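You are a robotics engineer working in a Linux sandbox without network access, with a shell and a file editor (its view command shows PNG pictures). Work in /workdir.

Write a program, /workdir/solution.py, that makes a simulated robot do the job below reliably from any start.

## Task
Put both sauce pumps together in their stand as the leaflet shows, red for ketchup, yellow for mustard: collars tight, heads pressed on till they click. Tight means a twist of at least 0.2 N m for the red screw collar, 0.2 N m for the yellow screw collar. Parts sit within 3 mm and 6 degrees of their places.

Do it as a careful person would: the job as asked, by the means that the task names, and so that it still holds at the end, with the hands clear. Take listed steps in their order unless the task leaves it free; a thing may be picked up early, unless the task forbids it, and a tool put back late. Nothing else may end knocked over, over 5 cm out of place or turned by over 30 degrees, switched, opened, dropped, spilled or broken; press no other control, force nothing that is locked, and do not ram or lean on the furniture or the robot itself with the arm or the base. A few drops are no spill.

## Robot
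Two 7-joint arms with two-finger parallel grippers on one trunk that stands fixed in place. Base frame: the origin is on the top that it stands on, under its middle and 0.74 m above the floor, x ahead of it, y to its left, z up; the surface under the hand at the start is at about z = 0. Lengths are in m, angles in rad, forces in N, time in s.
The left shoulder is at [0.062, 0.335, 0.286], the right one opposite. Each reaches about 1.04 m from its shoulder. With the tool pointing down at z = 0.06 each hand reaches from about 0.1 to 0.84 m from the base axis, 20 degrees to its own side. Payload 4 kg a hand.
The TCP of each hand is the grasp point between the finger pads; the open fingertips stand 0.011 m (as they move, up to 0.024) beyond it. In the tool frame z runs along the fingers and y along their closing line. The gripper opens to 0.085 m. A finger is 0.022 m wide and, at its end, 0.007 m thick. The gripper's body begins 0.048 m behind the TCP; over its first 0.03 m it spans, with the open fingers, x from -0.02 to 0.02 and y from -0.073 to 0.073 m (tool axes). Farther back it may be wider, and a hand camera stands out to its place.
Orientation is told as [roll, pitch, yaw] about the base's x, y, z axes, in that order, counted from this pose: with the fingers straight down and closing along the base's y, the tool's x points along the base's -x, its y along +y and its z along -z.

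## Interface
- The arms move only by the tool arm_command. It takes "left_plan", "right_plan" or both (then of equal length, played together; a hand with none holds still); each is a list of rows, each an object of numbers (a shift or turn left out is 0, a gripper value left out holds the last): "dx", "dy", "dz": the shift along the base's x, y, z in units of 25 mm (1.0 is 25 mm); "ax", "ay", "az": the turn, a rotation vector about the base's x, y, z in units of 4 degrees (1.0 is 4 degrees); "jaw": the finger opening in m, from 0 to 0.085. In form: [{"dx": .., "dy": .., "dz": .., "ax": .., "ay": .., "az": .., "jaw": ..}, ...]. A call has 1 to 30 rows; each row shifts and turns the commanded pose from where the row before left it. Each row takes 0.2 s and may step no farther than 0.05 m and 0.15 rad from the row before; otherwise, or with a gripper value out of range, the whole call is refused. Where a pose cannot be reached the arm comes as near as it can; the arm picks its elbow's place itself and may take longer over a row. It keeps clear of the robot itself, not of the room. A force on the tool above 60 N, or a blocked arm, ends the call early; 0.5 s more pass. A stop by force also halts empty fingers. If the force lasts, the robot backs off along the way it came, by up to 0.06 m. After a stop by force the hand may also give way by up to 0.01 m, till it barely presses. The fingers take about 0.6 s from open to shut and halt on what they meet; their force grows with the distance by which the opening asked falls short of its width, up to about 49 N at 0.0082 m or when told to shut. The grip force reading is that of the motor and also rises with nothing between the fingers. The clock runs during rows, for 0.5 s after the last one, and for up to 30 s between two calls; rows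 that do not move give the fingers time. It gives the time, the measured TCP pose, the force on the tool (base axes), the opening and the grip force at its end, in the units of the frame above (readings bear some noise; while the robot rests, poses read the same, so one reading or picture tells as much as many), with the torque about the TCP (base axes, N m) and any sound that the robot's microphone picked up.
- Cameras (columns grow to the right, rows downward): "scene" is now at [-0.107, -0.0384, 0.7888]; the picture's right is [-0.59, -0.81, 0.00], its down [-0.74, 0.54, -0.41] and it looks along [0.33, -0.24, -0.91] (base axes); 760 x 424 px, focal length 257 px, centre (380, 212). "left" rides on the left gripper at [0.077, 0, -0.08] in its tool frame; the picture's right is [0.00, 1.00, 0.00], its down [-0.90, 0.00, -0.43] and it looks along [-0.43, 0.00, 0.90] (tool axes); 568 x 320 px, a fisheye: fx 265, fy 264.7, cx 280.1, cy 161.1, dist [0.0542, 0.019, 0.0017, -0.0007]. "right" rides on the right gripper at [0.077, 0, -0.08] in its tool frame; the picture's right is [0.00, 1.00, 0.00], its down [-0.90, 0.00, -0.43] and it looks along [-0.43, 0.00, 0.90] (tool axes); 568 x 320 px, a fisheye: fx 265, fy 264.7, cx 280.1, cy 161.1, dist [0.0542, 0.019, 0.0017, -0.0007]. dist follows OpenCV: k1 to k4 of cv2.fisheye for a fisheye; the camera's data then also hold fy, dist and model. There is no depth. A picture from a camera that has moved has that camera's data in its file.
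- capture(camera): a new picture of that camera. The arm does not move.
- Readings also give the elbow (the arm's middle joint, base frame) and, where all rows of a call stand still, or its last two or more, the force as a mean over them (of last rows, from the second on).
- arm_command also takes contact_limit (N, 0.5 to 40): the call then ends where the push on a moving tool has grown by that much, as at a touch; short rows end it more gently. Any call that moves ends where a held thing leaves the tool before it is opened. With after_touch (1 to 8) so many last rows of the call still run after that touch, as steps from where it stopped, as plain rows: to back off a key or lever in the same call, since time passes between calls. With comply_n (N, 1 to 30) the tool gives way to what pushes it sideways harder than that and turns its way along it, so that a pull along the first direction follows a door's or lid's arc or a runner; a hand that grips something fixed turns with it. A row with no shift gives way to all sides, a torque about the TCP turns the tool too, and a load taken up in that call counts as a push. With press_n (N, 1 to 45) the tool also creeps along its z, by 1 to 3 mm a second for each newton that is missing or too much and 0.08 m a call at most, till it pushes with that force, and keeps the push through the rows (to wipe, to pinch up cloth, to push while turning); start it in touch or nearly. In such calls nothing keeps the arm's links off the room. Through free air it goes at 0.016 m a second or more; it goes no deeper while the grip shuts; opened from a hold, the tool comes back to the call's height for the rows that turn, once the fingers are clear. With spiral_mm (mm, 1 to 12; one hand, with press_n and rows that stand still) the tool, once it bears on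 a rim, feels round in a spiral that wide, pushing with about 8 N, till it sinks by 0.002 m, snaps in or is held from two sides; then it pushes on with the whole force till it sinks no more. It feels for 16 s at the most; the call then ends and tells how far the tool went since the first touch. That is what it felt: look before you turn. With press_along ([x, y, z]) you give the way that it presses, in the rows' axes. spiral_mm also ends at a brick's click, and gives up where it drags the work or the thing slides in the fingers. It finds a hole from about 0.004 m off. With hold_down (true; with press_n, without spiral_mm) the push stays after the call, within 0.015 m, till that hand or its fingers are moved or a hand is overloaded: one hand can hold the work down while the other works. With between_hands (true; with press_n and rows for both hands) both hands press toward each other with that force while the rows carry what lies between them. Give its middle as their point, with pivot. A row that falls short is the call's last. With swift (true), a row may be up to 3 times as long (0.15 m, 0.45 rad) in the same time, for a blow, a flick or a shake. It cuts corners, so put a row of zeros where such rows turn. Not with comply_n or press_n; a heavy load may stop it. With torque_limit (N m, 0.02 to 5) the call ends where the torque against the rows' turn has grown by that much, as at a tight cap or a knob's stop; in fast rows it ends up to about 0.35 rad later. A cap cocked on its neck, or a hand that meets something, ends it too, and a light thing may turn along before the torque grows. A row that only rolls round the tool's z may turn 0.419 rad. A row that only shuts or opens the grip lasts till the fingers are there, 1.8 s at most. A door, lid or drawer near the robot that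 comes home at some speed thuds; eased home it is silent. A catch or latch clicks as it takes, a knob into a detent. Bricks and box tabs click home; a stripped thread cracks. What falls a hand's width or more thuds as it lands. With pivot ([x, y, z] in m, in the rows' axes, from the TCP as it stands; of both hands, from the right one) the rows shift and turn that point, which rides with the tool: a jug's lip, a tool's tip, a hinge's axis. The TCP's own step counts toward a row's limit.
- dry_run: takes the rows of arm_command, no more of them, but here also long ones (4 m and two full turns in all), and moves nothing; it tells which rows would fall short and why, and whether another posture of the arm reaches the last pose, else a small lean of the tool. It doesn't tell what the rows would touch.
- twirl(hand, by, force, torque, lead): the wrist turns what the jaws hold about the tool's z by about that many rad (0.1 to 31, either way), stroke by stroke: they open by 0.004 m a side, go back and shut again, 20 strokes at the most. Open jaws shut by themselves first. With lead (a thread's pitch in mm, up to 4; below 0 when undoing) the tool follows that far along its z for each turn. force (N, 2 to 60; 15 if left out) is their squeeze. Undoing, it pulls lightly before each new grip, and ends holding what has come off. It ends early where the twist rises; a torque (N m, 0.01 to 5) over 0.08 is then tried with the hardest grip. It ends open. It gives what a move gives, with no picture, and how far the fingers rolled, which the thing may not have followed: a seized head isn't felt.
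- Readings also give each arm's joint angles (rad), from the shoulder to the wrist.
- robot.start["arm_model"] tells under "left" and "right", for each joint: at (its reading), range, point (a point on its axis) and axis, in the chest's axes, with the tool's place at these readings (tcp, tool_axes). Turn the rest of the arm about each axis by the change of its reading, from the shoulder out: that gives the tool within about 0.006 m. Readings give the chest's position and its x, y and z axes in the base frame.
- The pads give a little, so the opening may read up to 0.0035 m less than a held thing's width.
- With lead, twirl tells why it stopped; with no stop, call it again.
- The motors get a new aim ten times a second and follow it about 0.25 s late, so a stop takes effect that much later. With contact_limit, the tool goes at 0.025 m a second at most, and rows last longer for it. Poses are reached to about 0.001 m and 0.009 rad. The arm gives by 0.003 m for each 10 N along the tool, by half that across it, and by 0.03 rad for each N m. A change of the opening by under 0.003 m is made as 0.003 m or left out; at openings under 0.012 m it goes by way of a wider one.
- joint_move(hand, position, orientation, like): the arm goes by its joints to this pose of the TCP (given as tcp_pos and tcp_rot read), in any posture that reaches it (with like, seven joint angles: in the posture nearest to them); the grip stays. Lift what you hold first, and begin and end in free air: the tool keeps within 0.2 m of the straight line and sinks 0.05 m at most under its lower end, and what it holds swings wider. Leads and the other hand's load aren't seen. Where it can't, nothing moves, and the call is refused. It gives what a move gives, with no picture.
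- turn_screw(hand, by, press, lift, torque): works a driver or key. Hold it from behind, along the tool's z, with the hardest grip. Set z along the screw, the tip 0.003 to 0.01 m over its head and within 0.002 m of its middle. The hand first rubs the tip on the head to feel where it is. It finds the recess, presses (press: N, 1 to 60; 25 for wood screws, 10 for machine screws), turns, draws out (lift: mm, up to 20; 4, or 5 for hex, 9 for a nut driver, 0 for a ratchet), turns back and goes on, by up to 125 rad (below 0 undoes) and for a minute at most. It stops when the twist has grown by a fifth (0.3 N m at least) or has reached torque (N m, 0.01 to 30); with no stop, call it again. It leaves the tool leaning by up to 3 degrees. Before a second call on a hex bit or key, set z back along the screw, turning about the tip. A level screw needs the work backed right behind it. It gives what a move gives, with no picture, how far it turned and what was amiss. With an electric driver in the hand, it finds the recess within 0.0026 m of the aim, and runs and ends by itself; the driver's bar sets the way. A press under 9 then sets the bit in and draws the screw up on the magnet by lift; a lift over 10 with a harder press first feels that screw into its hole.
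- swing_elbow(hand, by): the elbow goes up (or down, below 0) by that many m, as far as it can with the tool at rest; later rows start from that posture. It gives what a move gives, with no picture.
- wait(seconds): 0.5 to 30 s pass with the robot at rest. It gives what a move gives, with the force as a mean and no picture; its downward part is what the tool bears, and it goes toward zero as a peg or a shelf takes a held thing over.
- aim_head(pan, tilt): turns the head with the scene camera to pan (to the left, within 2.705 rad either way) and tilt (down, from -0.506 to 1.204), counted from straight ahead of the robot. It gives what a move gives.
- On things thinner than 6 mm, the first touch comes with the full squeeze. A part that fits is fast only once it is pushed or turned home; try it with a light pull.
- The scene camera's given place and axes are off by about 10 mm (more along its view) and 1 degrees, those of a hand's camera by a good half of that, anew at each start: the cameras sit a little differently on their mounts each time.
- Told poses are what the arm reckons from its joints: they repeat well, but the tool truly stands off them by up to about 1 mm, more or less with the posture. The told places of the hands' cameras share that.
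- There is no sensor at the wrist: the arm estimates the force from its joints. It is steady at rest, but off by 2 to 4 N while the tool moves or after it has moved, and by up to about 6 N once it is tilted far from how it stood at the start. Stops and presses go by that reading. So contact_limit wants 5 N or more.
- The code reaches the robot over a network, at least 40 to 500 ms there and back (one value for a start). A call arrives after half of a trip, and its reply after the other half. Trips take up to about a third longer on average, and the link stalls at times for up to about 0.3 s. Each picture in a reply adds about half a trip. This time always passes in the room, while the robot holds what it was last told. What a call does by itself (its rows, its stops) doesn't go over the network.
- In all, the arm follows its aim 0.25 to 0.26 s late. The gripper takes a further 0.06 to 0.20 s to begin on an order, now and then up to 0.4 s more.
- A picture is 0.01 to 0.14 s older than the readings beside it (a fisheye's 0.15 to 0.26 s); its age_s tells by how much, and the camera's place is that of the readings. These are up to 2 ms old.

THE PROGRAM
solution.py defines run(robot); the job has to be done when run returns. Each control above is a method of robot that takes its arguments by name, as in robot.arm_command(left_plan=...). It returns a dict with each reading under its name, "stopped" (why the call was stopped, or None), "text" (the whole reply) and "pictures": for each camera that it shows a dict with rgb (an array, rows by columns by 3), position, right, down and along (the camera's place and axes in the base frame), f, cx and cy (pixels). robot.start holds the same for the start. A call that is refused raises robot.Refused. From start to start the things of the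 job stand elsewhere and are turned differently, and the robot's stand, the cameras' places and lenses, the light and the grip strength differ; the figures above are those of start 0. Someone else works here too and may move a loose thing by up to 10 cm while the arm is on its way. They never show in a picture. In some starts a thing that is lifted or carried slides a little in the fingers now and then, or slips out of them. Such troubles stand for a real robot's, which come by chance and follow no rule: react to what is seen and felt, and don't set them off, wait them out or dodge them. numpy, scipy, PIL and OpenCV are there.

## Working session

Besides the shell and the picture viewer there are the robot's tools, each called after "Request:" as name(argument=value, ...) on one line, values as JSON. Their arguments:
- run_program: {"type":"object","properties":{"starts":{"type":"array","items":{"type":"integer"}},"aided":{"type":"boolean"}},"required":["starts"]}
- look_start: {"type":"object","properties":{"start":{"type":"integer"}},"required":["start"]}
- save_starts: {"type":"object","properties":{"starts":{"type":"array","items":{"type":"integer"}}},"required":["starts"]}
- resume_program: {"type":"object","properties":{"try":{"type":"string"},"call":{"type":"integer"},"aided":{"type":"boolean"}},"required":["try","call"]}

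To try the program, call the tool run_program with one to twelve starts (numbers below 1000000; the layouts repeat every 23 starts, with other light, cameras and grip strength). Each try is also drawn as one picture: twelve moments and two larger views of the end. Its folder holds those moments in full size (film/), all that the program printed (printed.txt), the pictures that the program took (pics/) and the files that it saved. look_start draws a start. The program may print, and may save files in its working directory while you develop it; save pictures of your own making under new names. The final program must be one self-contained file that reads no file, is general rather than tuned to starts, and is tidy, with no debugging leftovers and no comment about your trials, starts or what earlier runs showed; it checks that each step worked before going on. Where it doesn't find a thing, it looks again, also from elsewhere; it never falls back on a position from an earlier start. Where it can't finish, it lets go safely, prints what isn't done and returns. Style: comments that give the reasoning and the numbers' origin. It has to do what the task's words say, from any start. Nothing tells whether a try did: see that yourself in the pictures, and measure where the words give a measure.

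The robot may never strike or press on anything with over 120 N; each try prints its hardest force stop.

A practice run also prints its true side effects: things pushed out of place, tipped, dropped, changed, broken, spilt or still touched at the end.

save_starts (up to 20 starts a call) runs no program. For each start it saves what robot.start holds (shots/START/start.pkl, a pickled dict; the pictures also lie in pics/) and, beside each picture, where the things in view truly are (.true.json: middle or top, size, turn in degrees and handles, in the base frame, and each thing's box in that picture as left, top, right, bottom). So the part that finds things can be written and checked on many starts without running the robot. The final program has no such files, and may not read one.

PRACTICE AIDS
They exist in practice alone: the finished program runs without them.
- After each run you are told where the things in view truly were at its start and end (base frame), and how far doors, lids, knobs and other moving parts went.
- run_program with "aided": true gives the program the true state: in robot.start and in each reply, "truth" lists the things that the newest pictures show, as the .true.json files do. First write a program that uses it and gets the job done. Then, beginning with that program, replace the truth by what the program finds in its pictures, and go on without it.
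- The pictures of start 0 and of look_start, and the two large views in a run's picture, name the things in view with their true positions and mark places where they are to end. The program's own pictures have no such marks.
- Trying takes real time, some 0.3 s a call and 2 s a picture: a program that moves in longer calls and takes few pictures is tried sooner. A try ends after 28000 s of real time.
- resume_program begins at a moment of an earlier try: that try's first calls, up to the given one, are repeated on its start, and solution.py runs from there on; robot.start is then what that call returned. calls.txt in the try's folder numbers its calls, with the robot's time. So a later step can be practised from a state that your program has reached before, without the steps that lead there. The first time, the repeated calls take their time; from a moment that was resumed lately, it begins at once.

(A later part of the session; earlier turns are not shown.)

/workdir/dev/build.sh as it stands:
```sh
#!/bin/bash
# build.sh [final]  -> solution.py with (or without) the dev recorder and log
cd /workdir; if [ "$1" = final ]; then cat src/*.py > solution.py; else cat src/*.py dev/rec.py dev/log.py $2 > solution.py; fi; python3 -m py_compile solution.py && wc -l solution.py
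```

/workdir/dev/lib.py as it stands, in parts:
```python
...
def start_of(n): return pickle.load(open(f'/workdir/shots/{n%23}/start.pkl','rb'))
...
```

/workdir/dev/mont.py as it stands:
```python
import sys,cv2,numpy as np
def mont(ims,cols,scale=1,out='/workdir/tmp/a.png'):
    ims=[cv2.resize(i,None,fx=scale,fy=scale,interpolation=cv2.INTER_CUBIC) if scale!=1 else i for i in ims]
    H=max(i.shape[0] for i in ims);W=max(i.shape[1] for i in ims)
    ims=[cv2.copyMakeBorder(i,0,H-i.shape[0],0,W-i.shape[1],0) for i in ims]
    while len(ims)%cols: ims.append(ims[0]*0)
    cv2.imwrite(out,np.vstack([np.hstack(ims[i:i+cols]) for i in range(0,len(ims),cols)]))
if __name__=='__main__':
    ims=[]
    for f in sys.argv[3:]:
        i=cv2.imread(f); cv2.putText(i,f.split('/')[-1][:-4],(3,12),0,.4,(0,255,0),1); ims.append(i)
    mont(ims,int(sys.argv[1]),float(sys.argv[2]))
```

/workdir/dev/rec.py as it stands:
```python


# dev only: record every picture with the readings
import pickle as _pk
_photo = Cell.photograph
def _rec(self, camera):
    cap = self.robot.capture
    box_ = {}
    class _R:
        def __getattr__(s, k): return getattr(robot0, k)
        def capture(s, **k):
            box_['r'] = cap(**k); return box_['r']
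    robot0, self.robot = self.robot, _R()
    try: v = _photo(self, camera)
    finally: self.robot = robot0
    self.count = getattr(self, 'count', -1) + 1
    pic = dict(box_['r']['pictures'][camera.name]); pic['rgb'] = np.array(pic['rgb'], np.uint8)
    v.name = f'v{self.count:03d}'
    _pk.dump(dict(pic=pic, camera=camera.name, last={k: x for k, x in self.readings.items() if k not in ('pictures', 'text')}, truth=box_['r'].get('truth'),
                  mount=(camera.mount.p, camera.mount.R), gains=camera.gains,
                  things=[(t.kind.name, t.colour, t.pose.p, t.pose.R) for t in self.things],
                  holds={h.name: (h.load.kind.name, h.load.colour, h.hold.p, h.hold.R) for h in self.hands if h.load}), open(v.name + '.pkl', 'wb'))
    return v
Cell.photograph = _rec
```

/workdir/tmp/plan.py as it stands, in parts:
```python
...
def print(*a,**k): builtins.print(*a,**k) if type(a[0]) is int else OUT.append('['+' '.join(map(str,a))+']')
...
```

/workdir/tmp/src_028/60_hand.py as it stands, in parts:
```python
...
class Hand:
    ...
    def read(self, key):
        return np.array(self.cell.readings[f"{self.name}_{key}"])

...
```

```bash
cd /workdir && dev/build.sh dev && for s in 208 215 216; do echo "--- $s"; grep -n -B4 -A14 -E "TROUBLE (the .* slipped|joint_move)" runs/028_start$s/log.txt | grep -v "review\|host " | cut -c1-230 | head -48; done
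```

```text
2710 solution.py
--- 208
50-495s #237 v57   load 0.87/195 moved [0.6 0.4 -0.1] [0.1 -0.3 -0.4] 
51-495s #237 v57  taken, gap [35.5]
52-495s #237 v57  leave red lid at jar [531 -108 100] lean 15 drop 0
53-500s #239 v57     joint_move {'hand': 'right'} STOP stopped (right hand): the held thing left the tool HEARD thud [1.2 0.1 1.9]
54:500s #239 v57 TROUBLE the red lid slipped out of the fingers
55-503s #241 v57 ===== red lid cpu 163
56-527s #254 v61 gather 1 wanted; lost | red lid [666 -127 16] 4
57-527s #254 v61  take red lid right [666 -127 16] lean 4 cost 1 grip 1 open 56
61-556s #270 v65   load 0.85/143 moved [-0.2 0.6 -0.1] [-0.1 -0.2 0.3] 
62-556s #270 v65  taken, gap [35.5]
63-556s #270 v65  leave red lid at jar [531 -108 100] lean 0 drop 0
64-563s #274 v66   load 0.84/149 moved [0.1 0.1 -0.1] [-0.0 -0.3 -0.2] 
66-566s #277 v67   load 0.83/145 moved [-0.2 -0.1 -0.1] [-0.1 -0.0 0.0] 
68-580s #286 v67    push 20 F[1.7 1.6 2.6] M[-0.10 0.43 -0.16] moved [1.0 0.3 -1.2] F [-3.8 -0.6 19.1]
--- 215
24-358s #179 v43   load 0.80/117 moved [0.1 -0.3 0.3] [0.3 -0.0 0.1] 
25-358s #179 v43  taken, gap [2.6]
26-358s #179 v43  leave jar at stand [497 150 6] lean 30 drop 0
27-364s #180 v43     joint_move {'hand': 'right'} STOP stopped (right hand): the held thing left the tool HEARD thud [-1.9 3.4 -1.0]
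28:364s #180 v43 TROUBLE the jar slipped out of the fingers
29-365s #181 v43 ===== yellow jar cpu 119
30-387s #195 v47 gather 1 wanted; lost | jar [143 129 50] 0
31-387s #195 v47  take jar left [143 129 50] lean 15 cost 2 grip 3 open 78
35-425s #212 v51   load 0.83/167 moved [-0.2 0.2 0.1] [-0.1 -0.1 -0.1] 
36-425s #212 v51  taken, gap [58.1]
37-425s #212 v51  leave jar at stand [497 150 6] lean 15 drop 0
38-431s #216 v52   load 0.81/203 moved [0.1 0.1 0.1] [0.1 0.1 0.0] 
40-434s #219 v53   load 0.81/199 moved [-0.0 -0.2 0.1] [0.0 0.0 -0.0] 
42-449s #227 v53   tip_in True to [-0.6 0.1 -0.3] [0.1 0.1 -0.1] F [-2.0 2.1 2.2] M [0.03 0.01 -0.21]
--
203-1106s #648 v137   lower True from [0.2 0.2 23.1][0.1 -0.0 0.0] M[-0.11 -0.08 0.18] to [-0.2 -0.4 0.4] F [-1.3 -0.5 16.4]
204-1118s #657 v139   inspect yellow plunger [0.3 -1.4 -0.1][-2.7 -1.4 38.8] 
205-1118s #657 v139 ===== red collar cpu 184
206-1118s #657 v139  take red collar left [733 206 12] lean 0 cost 0 grip 1 open 64
207:1127s #659 v139 TROUBLE joint_move was refused: it found no way there; nothing moved
208-1127s #659 v139     refused right from [-2.426 0.044 2.693 0.841 0.815 1.625 -0.087] to [-1.836 0.822 2.306 0.921 0.821 1.583 -0.758] other [-0.759 -0.124 0.173 1.660 0.037 1.082 0.759]
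209:1129s #661 v139 TROUBLE joint_move was refused: it found no way there; nothing moved
210-1129s #661 v139     refused right from [-2.101 0.422 2.484 0.881 0.857 1.620 -0.436] to [-1.836 0.822 2.306 0.921 0.821 1.583 -0.758] other [-0.759 -0.124 0.173 1.660 0.037 1.082 0.759]
211:1131s #663 v139 TROUBLE joint_move was refused: it found no way there; nothing moved
212-1131s #663 v139     refused right from [-1.950 0.611 2.370 0.902 0.874 1.616 -0.609] to [-1.836 0.822 2.306 0.921 0.821 1.583 -0.758] other [-0.759 -0.124 0.173 1.660 0.037 1.082 0.759]
216-1168s #687 v143   load 0.74/122 moved [0.0 0.0 0.1] [-0.1 -0.0 -0.0] 
217-1168s #687 v143  taken, gap [43.9]
218-1168s #687 v143  leave red collar at red plunger [600 150 119] lean 0 drop 0
219-1175s #692 v144   load 0.72/121 moved [-0.2 -0.1 0.1] [-0.1 0.0 -0.0] 
221-1178s #695 v145   load 0.74/121 moved [0.0 -0.1 0.1] [-0.1 0.0 -0.0] 
223-1186s #698 v145   lower True from [0.2 0.4 42.5][0.1 0.1 0.0] M[-0.08 0.34 -0.27] to [0.6 0.2 -0.1] F [1.5 -0.1 2.8]
224-1197s #707 v147   inspect red collar [-0.3 -0.1 -1.0][-0.3 0.9 39.9] 
225-1197s #707 v147  over_pump red collar
--
278-1602s #880 v185   load 0.65/53 moved [-0.4 -0.4 0.0] [0.1 -0.1 -0.5] 
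279-1602s #880 v185  taken, gap [35.3]
280-1602s #880 v185  leave yellow head at yellow plunger [497 149 163] lean 15 drop 0
281:1602s #881 v185 TROUBLE joint_move was refused: it found no way there; nothing moved
282-1602s #881 v185     refused left from [0.110 0.414 0.190 1.571 -0.370 1.159 -1.538] to [0.228 0.391 -0.052 1.627 -1.555 0.065 -1.437] other [-0.403 -0.145 0.464 1.665 0.119 1.086 -0.106]
283:1606s #883 v185 TROUBLE joint_move was refused: it found no way there; nothing moved
284-1606s #883 v185     refused left from [0.164 0.403 0.059 1.595 -0.948 0.611 -1.501] to [0.228 0.391 -0.052 1.627 -1.555 0.065 -1.437] other [-0.403 -0.145 0.464 1.665 0.120 1.087 -0.106]
285:1609s #886 v185 TROUBLE joint_move was refused: it found no way there; nothing moved
286-1609s #886 v185     refused left from [0.260 0.391 -0.012 1.623 -1.506 0.073 -1.497] to [0.346 0.369 -0.294 1.683 -2.739 -1.028 -1.336] other [-0.403 -0.145 0.464 1.665 0.120 1.086 -0.106]
287:1609s #887 v185 TROUBLE joint_move was refused: it found no way there; nothing moved
288-1609s #887 v185     refused left from [0.260 0.391 -0.012 1.623 -1.506 0.073 -1.497] to [0.303 0.380 -0.153 1.653 -2.123 -0.478 -1.416] other [-0.403 -0.145 0.464 1.665 0.120 1.086 -0.106]
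289-1609s #887 v185  leave yellow head at head [498 278 0] lean 15 drop 0
290:1609s #888 v185 TROUBLE joint_move was refused: it found no way there; nothing moved
291-1609s #888 v185     refused left from [0.260 0.391 -0.012 1.623 -1.506 0.073 -1.497] to [0.802 0.252 0.891 1.930 -0.363 0.834 -2.608] other [-0.403 -0.145 0.464 1.665 0.120 1.086 -0.106]
--- 216
35-344s #185 v45   load 0.88/125 moved [-0.7 0.3 -0.0] [0.2 -0.4 -0.2] 
36-344s #185 v45  taken, gap [58.1]
37-344s #185 v45  leave jar at stand [458 -34 6] lean 15 drop 0
38:344s #186 v45 TROUBLE joint_move was refused: it found no way there; nothing moved
39-344s #186 v45     refused right from [1.089 0.511 -0.518 1.503 -2.772 -0.955 -0.391] to [1.091 0.395 0.060 1.660 -1.544 -0.044 -1.532] other [0.318 -0.297 0.927 1.679 -2.716 -1.154 1.967]
40:347s #188 v45 TROUBLE joint_move was refused: it found no way there; nothing moved
41-347s #188 v45     refused right from [1.082 0.454 -0.241 1.585 -2.142 -0.499 -0.976] to [1.091 0.395 0.060 1.660 -1.544 -0.044 -1.532] other [0.318 -0.297 0.927 1.679 -2.716 -1.154 1.967]
42:351s #191 v45 TROUBLE joint_move was refused: it found no way there; nothing moved
43-351s #191 v45     refused right from [1.065 0.396 0.023 1.662 -1.508 -0.059 -1.557] to [1.093 0.280 0.639 1.817 -0.317 0.866 -2.673] other [0.318 -0.298 0.927 1.679 -2.716 -1.154 1.967]
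44:351s #192 v45 TROUBLE joint_move was refused: it found no way there; nothing moved
45-351s #192 v45     refused right from [1.065 0.396 0.023 1.662 -1.508 -0.059 -1.557] to [1.079 0.338 0.331 1.740 -0.912 0.404 -2.115] other [0.318 -0.298 0.927 1.679 -2.716 -1.154 1.967]
46-351s #192 v45  leave jar at jar [140 60 0] lean 14 drop 0
47:351s #193 v45 TROUBLE joint_move was refused: it found no way there; nothing moved
48-351s #193 v45     refused right from [1.065 0.396 0.023 1.662 -1.508 -0.059 -1.557] to [1.309 0.185 0.252 1.915 -0.343 1.005 -1.673] other [0.318 -0.298 0.927 1.679 -2.716 -1.154 1.967]
49:351s #194 v45 TROUBLE joint_move was refused: it found no way there; nothing moved
50-351s #194 v45     refused right from [1.065 0.396 0.023 1.662 -1.508 -0.059 -1.557] to [1.187 0.290 0.137 1.788 -0.925 0.473 -1.615] other [0.318 -0.298 0.927 1.679 -2.716 -1.154 1.967]
51-361s #200 v46   load 0.76/106 moved [0.1 -0.0 -0.0] [-0.3 -0.1 0.3] 
53-363s #203 v47   load 0.67/112 moved [0.2 -0.1 0.1] [0.1 0.3 -0.3] 
55-367s #205 v47   lower True from [0.2 0.1 5.1][0.1 -0.2 -0.0] M[-0.01 0.08 0.19] to [0.9 0.8 0.1] F [0.2 0.4 7.6]
56-371s #208 v47 ===== yellow jar cpu 121
57-371s #208 v47  take jar right [140 60 50] lean 15 cost 4 grip 2 open 78
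61-400s #225 v51   load 0.87/143 moved [0.3 0.5 0.0] [-0.1 -0.0 -0.0] 
62-400s #225 v51  taken, gap [58.1]
63-400s #225 v51  leave jar at stand [458 -34 6] lean 15 drop 0
```

```bash
cd /workdir && grep -H "refused .* from" runs/02[2-8]_*/log.txt | sed 's/runs\///; s/\/log.txt:/ /; s/ other.*//; s/  */ /g' | cut -c1-170; python - <<'EOF'
exec(open('/workdir/dev/lib.py').read())
print(start_of(0)['arm_model']['right']['range'])
EOF
```

```text
022_start11 305s #138 v37 refused left from [2.524 -0.632 2.421 2.016 -1.457 1.190 2.566] to [1.603 0.198 1.498 1.326 -0.851 1.324 2.279]
022_start11 309s #140 v37 refused left from [2.000 -0.260 1.840 1.677 -1.110 1.196 2.396] to [1.603 0.198 1.498 1.326 -0.851 1.324 2.279]
022_start11 701s #328 v73 refused left from [2.594 -0.724 2.384 1.696 -1.159 1.297 1.595] to [1.916 -0.002 1.458 1.414 -0.744 1.340 1.293]
022_start2 843s #410 v99 refused left from [-0.431 0.220 0.274 1.833 -0.628 1.480 -0.471] to [-0.420 0.586 0.108 1.995 -1.362 1.875 -0.858]
022_start2 845s #412 v99 refused left from [-0.421 0.405 0.199 1.911 -0.995 1.684 -0.660] to [-0.420 0.586 0.108 1.995 -1.362 1.875 -0.858]
022_start2 871s #425 v100 refused left from [-0.157 0.436 -0.159 1.984 -1.716 1.489 -1.016] to [0.986 1.138 0.179 0.330 -0.160 1.676 -0.982]
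022_start2 949s #472 v110 refused right from [0.312 0.314 0.117 1.730 -0.040 1.100 1.325] to [0.037 0.536 -0.030 1.980 -1.774 1.514 -2.154]
022_start2 999s #490 v112 refused left from [2.016 -0.241 1.831 1.244 2.103 -1.515 -0.787] to [1.456 0.257 1.382 0.864 2.083 -1.757 -0.849]
022_start4 378s #203 v53 refused left from [0.543 1.105 -0.173 0.590 -1.897 -0.572 1.677] to [0.876 1.298 0.348 0.314 -1.079 0.715 0.897]
022_start4 378s #204 v53 refused left from [0.543 1.105 -0.173 0.590 -1.897 -0.572 1.677] to [0.710 1.201 0.087 0.452 -1.488 0.072 1.287]
022_start4 382s #207 v53 refused left from [0.705 1.203 0.061 0.452 -1.517 0.066 1.344] to [0.876 1.298 0.348 0.314 -1.079 0.715 0.897]
022_start4 583s #332 v80 refused right from [1.220 1.175 0.026 0.246 -0.024 1.719 1.700] to [0.691 0.754 0.076 1.074 0.714 0.168 1.644]
022_start4 591s #335 v80 refused right from [0.679 0.756 0.051 1.065 0.730 0.185 1.642] to [0.163 0.333 0.127 1.903 1.452 -1.382 1.587]
022_start4 706s #396 v92 refused left from [1.484 -0.017 1.241 1.422 -0.696 1.299 0.412] to [2.731 -0.791 2.441 1.636 -1.203 1.352 2.881]
022_start4 916s #512 v114 refused left from [2.615 -0.810 2.386 1.674 -1.169 1.344 2.485] to [1.902 -0.004 1.427 1.399 -0.751 1.311 2.436]
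022_start6 1517s #768 v185 refused left from [2.595 -0.721 2.449 1.836 -1.330 1.306 1.293] to [1.681 0.180 1.402 1.128 -0.945 1.567 1.605]
022_start6 1521s #770 v185 refused left from [2.093 -0.312 1.817 1.482 -1.080 1.379 1.421] to [1.681 0.180 1.402 1.128 -0.945 1.567 1.605]
022_start6 1660s #837 v197 refused left from [1.778 -0.152 1.508 1.676 2.478 -1.197 1.073] to [0.939 0.415 0.621 1.830 2.859 -0.994 1.114]
022_start6 1866s #937 v217 refused left from [2.037 -0.182 1.960 1.201 1.997 -1.588 -0.726] to [1.376 0.282 1.329 0.747 2.057 -1.787 -0.860]
023_start161 229s #106 v27 refused right from [0.649 0.611 0.052 1.234 -0.871 0.065 0.620] to [1.026 0.112 0.208 2.030 -2.176 -0.654 1.624]
023_start161 229s #107 v27 refused right from [0.649 0.611 0.052 1.234 -0.871 0.065 0.620] to [0.838 0.361 0.130 1.632 -1.523 -0.295 1.122]
023_start166 239s #108 v27 refused right from [-2.302 -0.553 1.873 0.257 0.220 0.651 1.855] to [-2.092 0.137 1.442 0.463 -0.403 0.483 2.022]
023_start167 297s #136 v35 refused right from [-2.688 0.367 2.878 0.901 0.295 1.485 1.311] to [-2.455 0.914 2.618 0.865 0.533 1.447 1.307]
023_start167 299s #138 v35 refused right from [-2.508 0.623 2.693 0.885 0.517 1.485 1.257] to [-2.455 0.914 2.618 0.865 0.533 1.447 1.307]
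023_start167 302s #141 v35 refused right from [-2.421 0.894 2.545 0.864 0.627 1.475 1.265] to [-2.127 1.447 2.358 0.829 0.856 1.417 1.261]
023_start167 302s #142 v35 refused right from [-2.421 0.894 2.545 0.864 0.627 1.475 1.265] to [-2.274 1.170 2.451 0.847 0.741 1.446 1.263]
023_start169 413s #185 v44 refused right from [0.784 0.438 -0.463 1.403 -0.562 0.412 2.246] to [0.841 0.695 -0.313 1.011 -1.557 -0.446 2.157]
023_start169 416s #187 v44 refused right from [0.810 0.565 -0.386 1.208 -1.007 -0.010 2.147] to [0.841 0.695 -0.313 1.011 -1.557 -0.446 2.157]
023_start170 382s #199 v49 refused right from [1.110 0.513 -0.492 1.496 -2.789 -0.953 -0.377] to [1.102 0.397 0.073 1.656 -1.553 -0.043 -1.525]
023_start170 385s #201 v49 refused right from [1.084 0.457 -0.243 1.574 -2.150 -0.510 -0.967] to [1.102 0.397 0.073 1.656 -1.553 -0.043 -1.525]
023_start170 389s #204 v49 refused right from [1.070 0.398 0.030 1.655 -1.585 -0.058 -1.482] to [1.093 0.281 0.638 1.816 -0.317 0.867 -2.673]
023_start170 389s #205 v49 refused right from [1.070 0.398 0.030 1.655 -1.585 -0.058 -1.482] to [1.082 0.339 0.334 1.736 -0.951 0.404 -2.078]
023_start170 389s #206 v49 refused right from [1.070 0.398 0.030 1.655 -1.585 -0.058 -1.482] to [0.507 0.436 -0.058 1.573 -2.194 -0.639 -1.626]
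023_start172 355s #193 v43 refused right from [0.089 0.998 -0.215 0.949 -2.470 -0.501 -0.653] to [0.412 0.815 -0.087 1.331 -1.817 0.148 -0.903]
023_start172 359s #196 v43 refused right from [0.415 0.815 -0.080 1.332 -1.826 0.154 -0.895] to [0.736 0.633 0.041 1.713 -1.164 0.796 -1.154]
026_start177 556s #280 v70 refused right from [0.236 0.592 -0.236 1.466 -1.988 -0.267 -0.126] to [-0.688 0.354 -0.096 1.992 -1.263 1.065 -0.925]
026_start177 556s #281 v70 refused right from [0.236 0.592 -0.236 1.466 -1.988 -0.267 -0.126] to [-0.226 0.473 -0.166 1.729 -1.626 0.399 -0.525]
026_start181 362s #152 v39 refused right from [-0.984 0.356 3.049 1.374 -1.630 -1.957 -0.436] to [-2.679 1.195 2.411 1.154 0.327 1.249 -2.163]
026_start181 884s #376 v83 refused left from [0.745 0.370 -0.166 1.445 -0.489 0.532 0.866] to [0.568 0.612 -0.250 1.032 -1.239 -0.187 0.535]
026_start181 890s #379 v83 refused left from [0.567 0.613 -0.250 1.033 -1.220 -0.185 0.517] to [0.405 0.855 -0.314 0.613 -1.999 -0.895 0.209]
026_start181 894s #382 v83 refused left from [0.398 0.857 -0.340 0.618 -1.965 -0.899 0.195] to [0.242 1.097 -0.378 0.194 -2.760 -1.603 -0.116]
026_start184 218s #115 v31 refused right from [0.754 0.660 0.360 1.278 -1.127 0.152 0.656] to [1.116 0.197 0.325 2.129 -1.992 -0.529 1.383]
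027_start197 215s #106 v27 refused right from [0.805 -0.489 -1.065 1.838 0.176 1.665 0.925] to [0.142 -0.930 -0.544 1.590 0.817 1.546 0.732]
027_start197 286s #153 v35 refused right from [0.820 0.560 0.265 1.487 -0.913 0.052 0.532] to [1.158 0.204 0.387 2.124 -2.009 -0.508 1.405]
027_start201 504s #227 v60 refused left from [0.426 1.262 0.463 0.356 -1.154 1.185 1.180] to [0.797 0.790 0.265 1.216 -1.685 0.070 1.042]
027_start203 1259s #746 v161 refused right from [0.337 1.033 -0.300 0.614 -2.655 -1.393 -1.098] to [0.337 0.787 -0.091 0.997 -1.498 -0.072 -1.265]
027_start203 1262s #748 v161 refused right from [0.333 0.911 -0.206 0.805 -2.070 -0.737 -1.182] to [0.337 0.787 -0.091 0.997 -1.498 -0.072 -1.265]
027_start203 1266s #751 v161 refused right from [0.339 0.787 -0.086 0.997 -1.487 -0.070 -1.279] to [0.336 0.541 0.118 1.379 -0.341 1.250 -1.432]
027_start203 1266s #752 v161 refused right from [0.339 0.787 -0.086 0.997 -1.487 -0.070 -1.279] to [0.338 0.664 0.016 1.188 -0.914 0.590 -1.355]
027_start203 1266s #753 v161 refused right from [0.339 0.787 -0.086 0.997 -1.487 -0.070 -1.279] to [0.704 0.727 0.076 1.171 -0.959 0.476 -1.638]
027_start204 282s #122 v31 refused right from [-2.611 0.403 2.836 1.121 0.325 1.515 -0.871] to [-2.377 1.030 2.389 0.759 0.368 1.622 -0.687]
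027_start204 286s #124 v31 refused right from [-2.063 0.452 2.122 0.951 1.096 1.855 -1.148] to [-2.377 1.030 2.389 0.759 0.368 1.622 -0.687]
027_start204 288s #126 v31 refused right from [-2.073 0.504 1.703 0.857 1.312 2.019 -1.112] to [-2.377 1.030 2.389 0.759 0.368 1.622 -0.687]
027_start204 369s #175 v39 refused right from [0.360 1.309 -0.234 0.272 0.410 0.529 -0.216] to [0.003 0.697 -0.108 1.093 1.304 -0.561 -0.615]
027_start204 373s #177 v39 refused right from [0.175 1.005 -0.192 0.681 0.691 -0.012 -0.236] to [0.003 0.697 -0.108 1.093 1.304 -0.561 -0.615]
027_start204 865s #444 v89 refused right from [1.250 1.103 0.110 0.429 -0.356 1.677 -1.332] to [1.022 1.044 0.443 0.185 -0.993 0.795 -2.196]
027_start204 871s #447 v89 refused right from [1.016 1.051 0.410 0.169 -0.956 0.799 -2.210] to [0.860 0.892 0.049 0.713 -1.866 -0.092 -1.396]
027_start204 874s #449 v89 refused right from [0.923 0.972 0.169 0.433 -1.333 0.347 -1.829] to [0.860 0.892 0.049 0.713 -1.866 -0.092 -1.396]
027_start204 1368s #769 v155 refused left from [0.119 0.487 0.401 1.707 -0.925 0.693 -1.831] to [0.903 0.545 0.142 2.033 -1.549 -0.837 0.665]
027_start204 1368s #770 v155 refused left from [0.119 0.487 0.401 1.707 -0.925 0.693 -1.831] to [0.511 0.516 0.271 1.870 -1.237 -0.072 -0.583]
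027_start204 1374s #773 v155 refused left from [0.518 0.518 0.284 1.868 -1.248 -0.066 -0.572] to [0.903 0.545 0.142 2.033 -1.549 -0.837 0.665]
027_start204 1374s #774 v155 refused left from [0.518 0.518 0.284 1.868 -1.248 -0.066 -0.572] to [0.710 0.532 0.213 1.951 -1.399 -0.451 0.047]
027_start204 1376s #776 v155 refused left from [0.871 0.536 0.805 1.833 -1.155 0.209 -0.759] to [1.020 0.744 0.416 1.494 -1.723 -0.734 0.054]
027_start206 366s #205 v49 refused right from [0.874 0.639 -0.801 1.466 -2.440 -0.876 0.321] to [0.747 0.524 -0.264 1.567 -1.481 0.444 0.454]
027_start206 369s #207 v49 refused right from [0.794 0.588 -0.560 1.517 -1.920 -0.230 0.360] to [0.747 0.524 -0.264 1.567 -1.481 0.444 0.454]
027_start207 215s #115 v31 refused right from [0.719 0.653 0.250 1.286 -1.051 0.134 0.651] to [1.098 0.197 0.301 2.130 -1.986 -0.535 1.375]
027_start207 564s #337 v71 refused right from [0.386 1.222 0.494 0.653 -0.878 0.030 0.407] to [0.950 0.748 0.059 1.702 -1.793 -1.362 0.713]
027_start207 564s #338 v71 refused right from [0.386 1.222 0.494 0.653 -0.878 0.030 0.407] to [0.668 0.985 0.277 1.177 -1.336 -0.666 0.560]
028_start215 1127s #659 v139 refused right from [-2.426 0.044 2.693 0.841 0.815 1.625 -0.087] to [-1.836 0.822 2.306 0.921 0.821 1.583 -0.758]
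028_start215 1129s #661 v139 refused right from [-2.101 0.422 2.484 0.881 0.857 1.620 -0.436] to [-1.836 0.822 2.306 0.921 0.821 1.583 -0.758]
028_start215 1131s #663 v139 refused right from [-1.950 0.611 2.370 0.902 0.874 1.616 -0.609] to [-1.836 0.822 2.306 0.921 0.821 1.583 -0.758]
028_start215 1602s #881 v185 refused left from [0.110 0.414 0.190 1.571 -0.370 1.159 -1.538] to [0.228 0.391 -0.052 1.627 -1.555 0.065 -1.437]
028_start215 1606s #883 v185 refused left from [0.164 0.403 0.059 1.595 -0.948 0.611 -1.501] to [0.228 0.391 -0.052 1.627 -1.555 0.065 -1.437]
028_start215 1609s #886 v185 refused left from [0.260 0.391 -0.012 1.623 -1.506 0.073 -1.497] to [0.346 0.369 -0.294 1.683 -2.739 -1.028 -1.336]
028_start215 1609s #887 v185 refused left from [0.260 0.391 -0.012 1.623 -1.506 0.073 -1.497] to [0.303 0.380 -0.153 1.653 -2.123 -0.478 -1.416]
028_start215 1609s #888 v185 refused left from [0.260 0.391 -0.012 1.623 -1.506 0.073 -1.497] to [0.802 0.252 0.891 1.930 -0.363 0.834 -2.608]
028_start216 344s #186 v45 refused right from [1.089 0.511 -0.518 1.503 -2.772 -0.955 -0.391] to [1.091 0.395 0.060 1.660 -1.544 -0.044 -1.532]
028_start216 347s #188 v45 refused right from [1.082 0.454 -0.241 1.585 -2.142 -0.499 -0.976] to [1.091 0.395 0.060 1.660 -1.544 -0.044 -1.532]
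028_start216 351s #191 v45 refused right from [1.065 0.396 0.023 1.662 -1.508 -0.059 -1.557] to [1.093 0.280 0.639 1.817 -0.317 0.866 -2.673]
028_start216 351s #192 v45 refused right from [1.065 0.396 0.023 1.662 -1.508 -0.059 -1.557] to [1.079 0.338 0.331 1.740 -0.912 0.404 -2.115]
028_start216 351s #193 v45 refused right from [1.065 0.396 0.023 1.662 -1.508 -0.059 -1.557] to [1.309 0.185 0.252 1.915 -0.343 1.005 -1.673]
028_start216 351s #194 v45 refused right from [1.065 0.396 0.023 1.662 -1.508 -0.059 -1.557] to [1.187 0.290 0.137 1.788 -0.925 0.473 -1.615]
028_start218 366s #201 v47 refused right from [0.093 1.000 -0.208 0.942 -2.477 -0.506 -0.660] to [0.414 0.816 -0.084 1.328 -1.820 0.145 -0.907]
028_start218 370s #204 v47 refused right from [0.421 0.815 -0.068 1.330 -1.836 0.157 -0.895] to [0.735 0.633 0.040 1.713 -1.164 0.796 -1.153]
[[-3.05433, 3.05433], [-2.19911, 2.19911], [-3.05433, 3.05433], [0.03491, 2.53073], [-3.05433, 3.05433], [-2.04204, 2.04204], [-3.05433, 3.05433]]
```

```bash
cd /workdir && ls && ls runs | tail -20 && wc -l src/*.py solution.py && cat dev/build.sh
```

```text
__pycache__
dev
log.txt
pics
runs
shots
solution.py
src
start0
tmp
027_start201
027_start202
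027_start203
027_start204
027_start205
027_start206
027_start207
028_start208
028_start209
028_start210
028_start211
028_start212
028_start213
028_start214
028_start215
028_start216
028_start217
028_start218
028_start219
029_start217
   110 src/00_head.py
   140 src/10_solids.py
    94 src/20_view.py
    84 src/30_things.py
    49 src/35_parts.py
   145 src/40_arm.py
   156 src/50_fit.py
   303 src/55_find.py
   305 src/60_hand.py
   371 src/65_plan.py
   228 src/70_counter.py
   633 src/80_job.py
  2710 solution.py
  5328 total
#!/bin/bash
# build.sh [final]  -> solution.py with (or without) the dev recorder and log
cd /workdir; if [ "$1" = final ]; then cat src/*.py > solution.py; else cat src/*.py dev/rec.py dev/log.py $2 > solution.py; fi; python3 -m py_compile solution.py && wc -l solution.py
```

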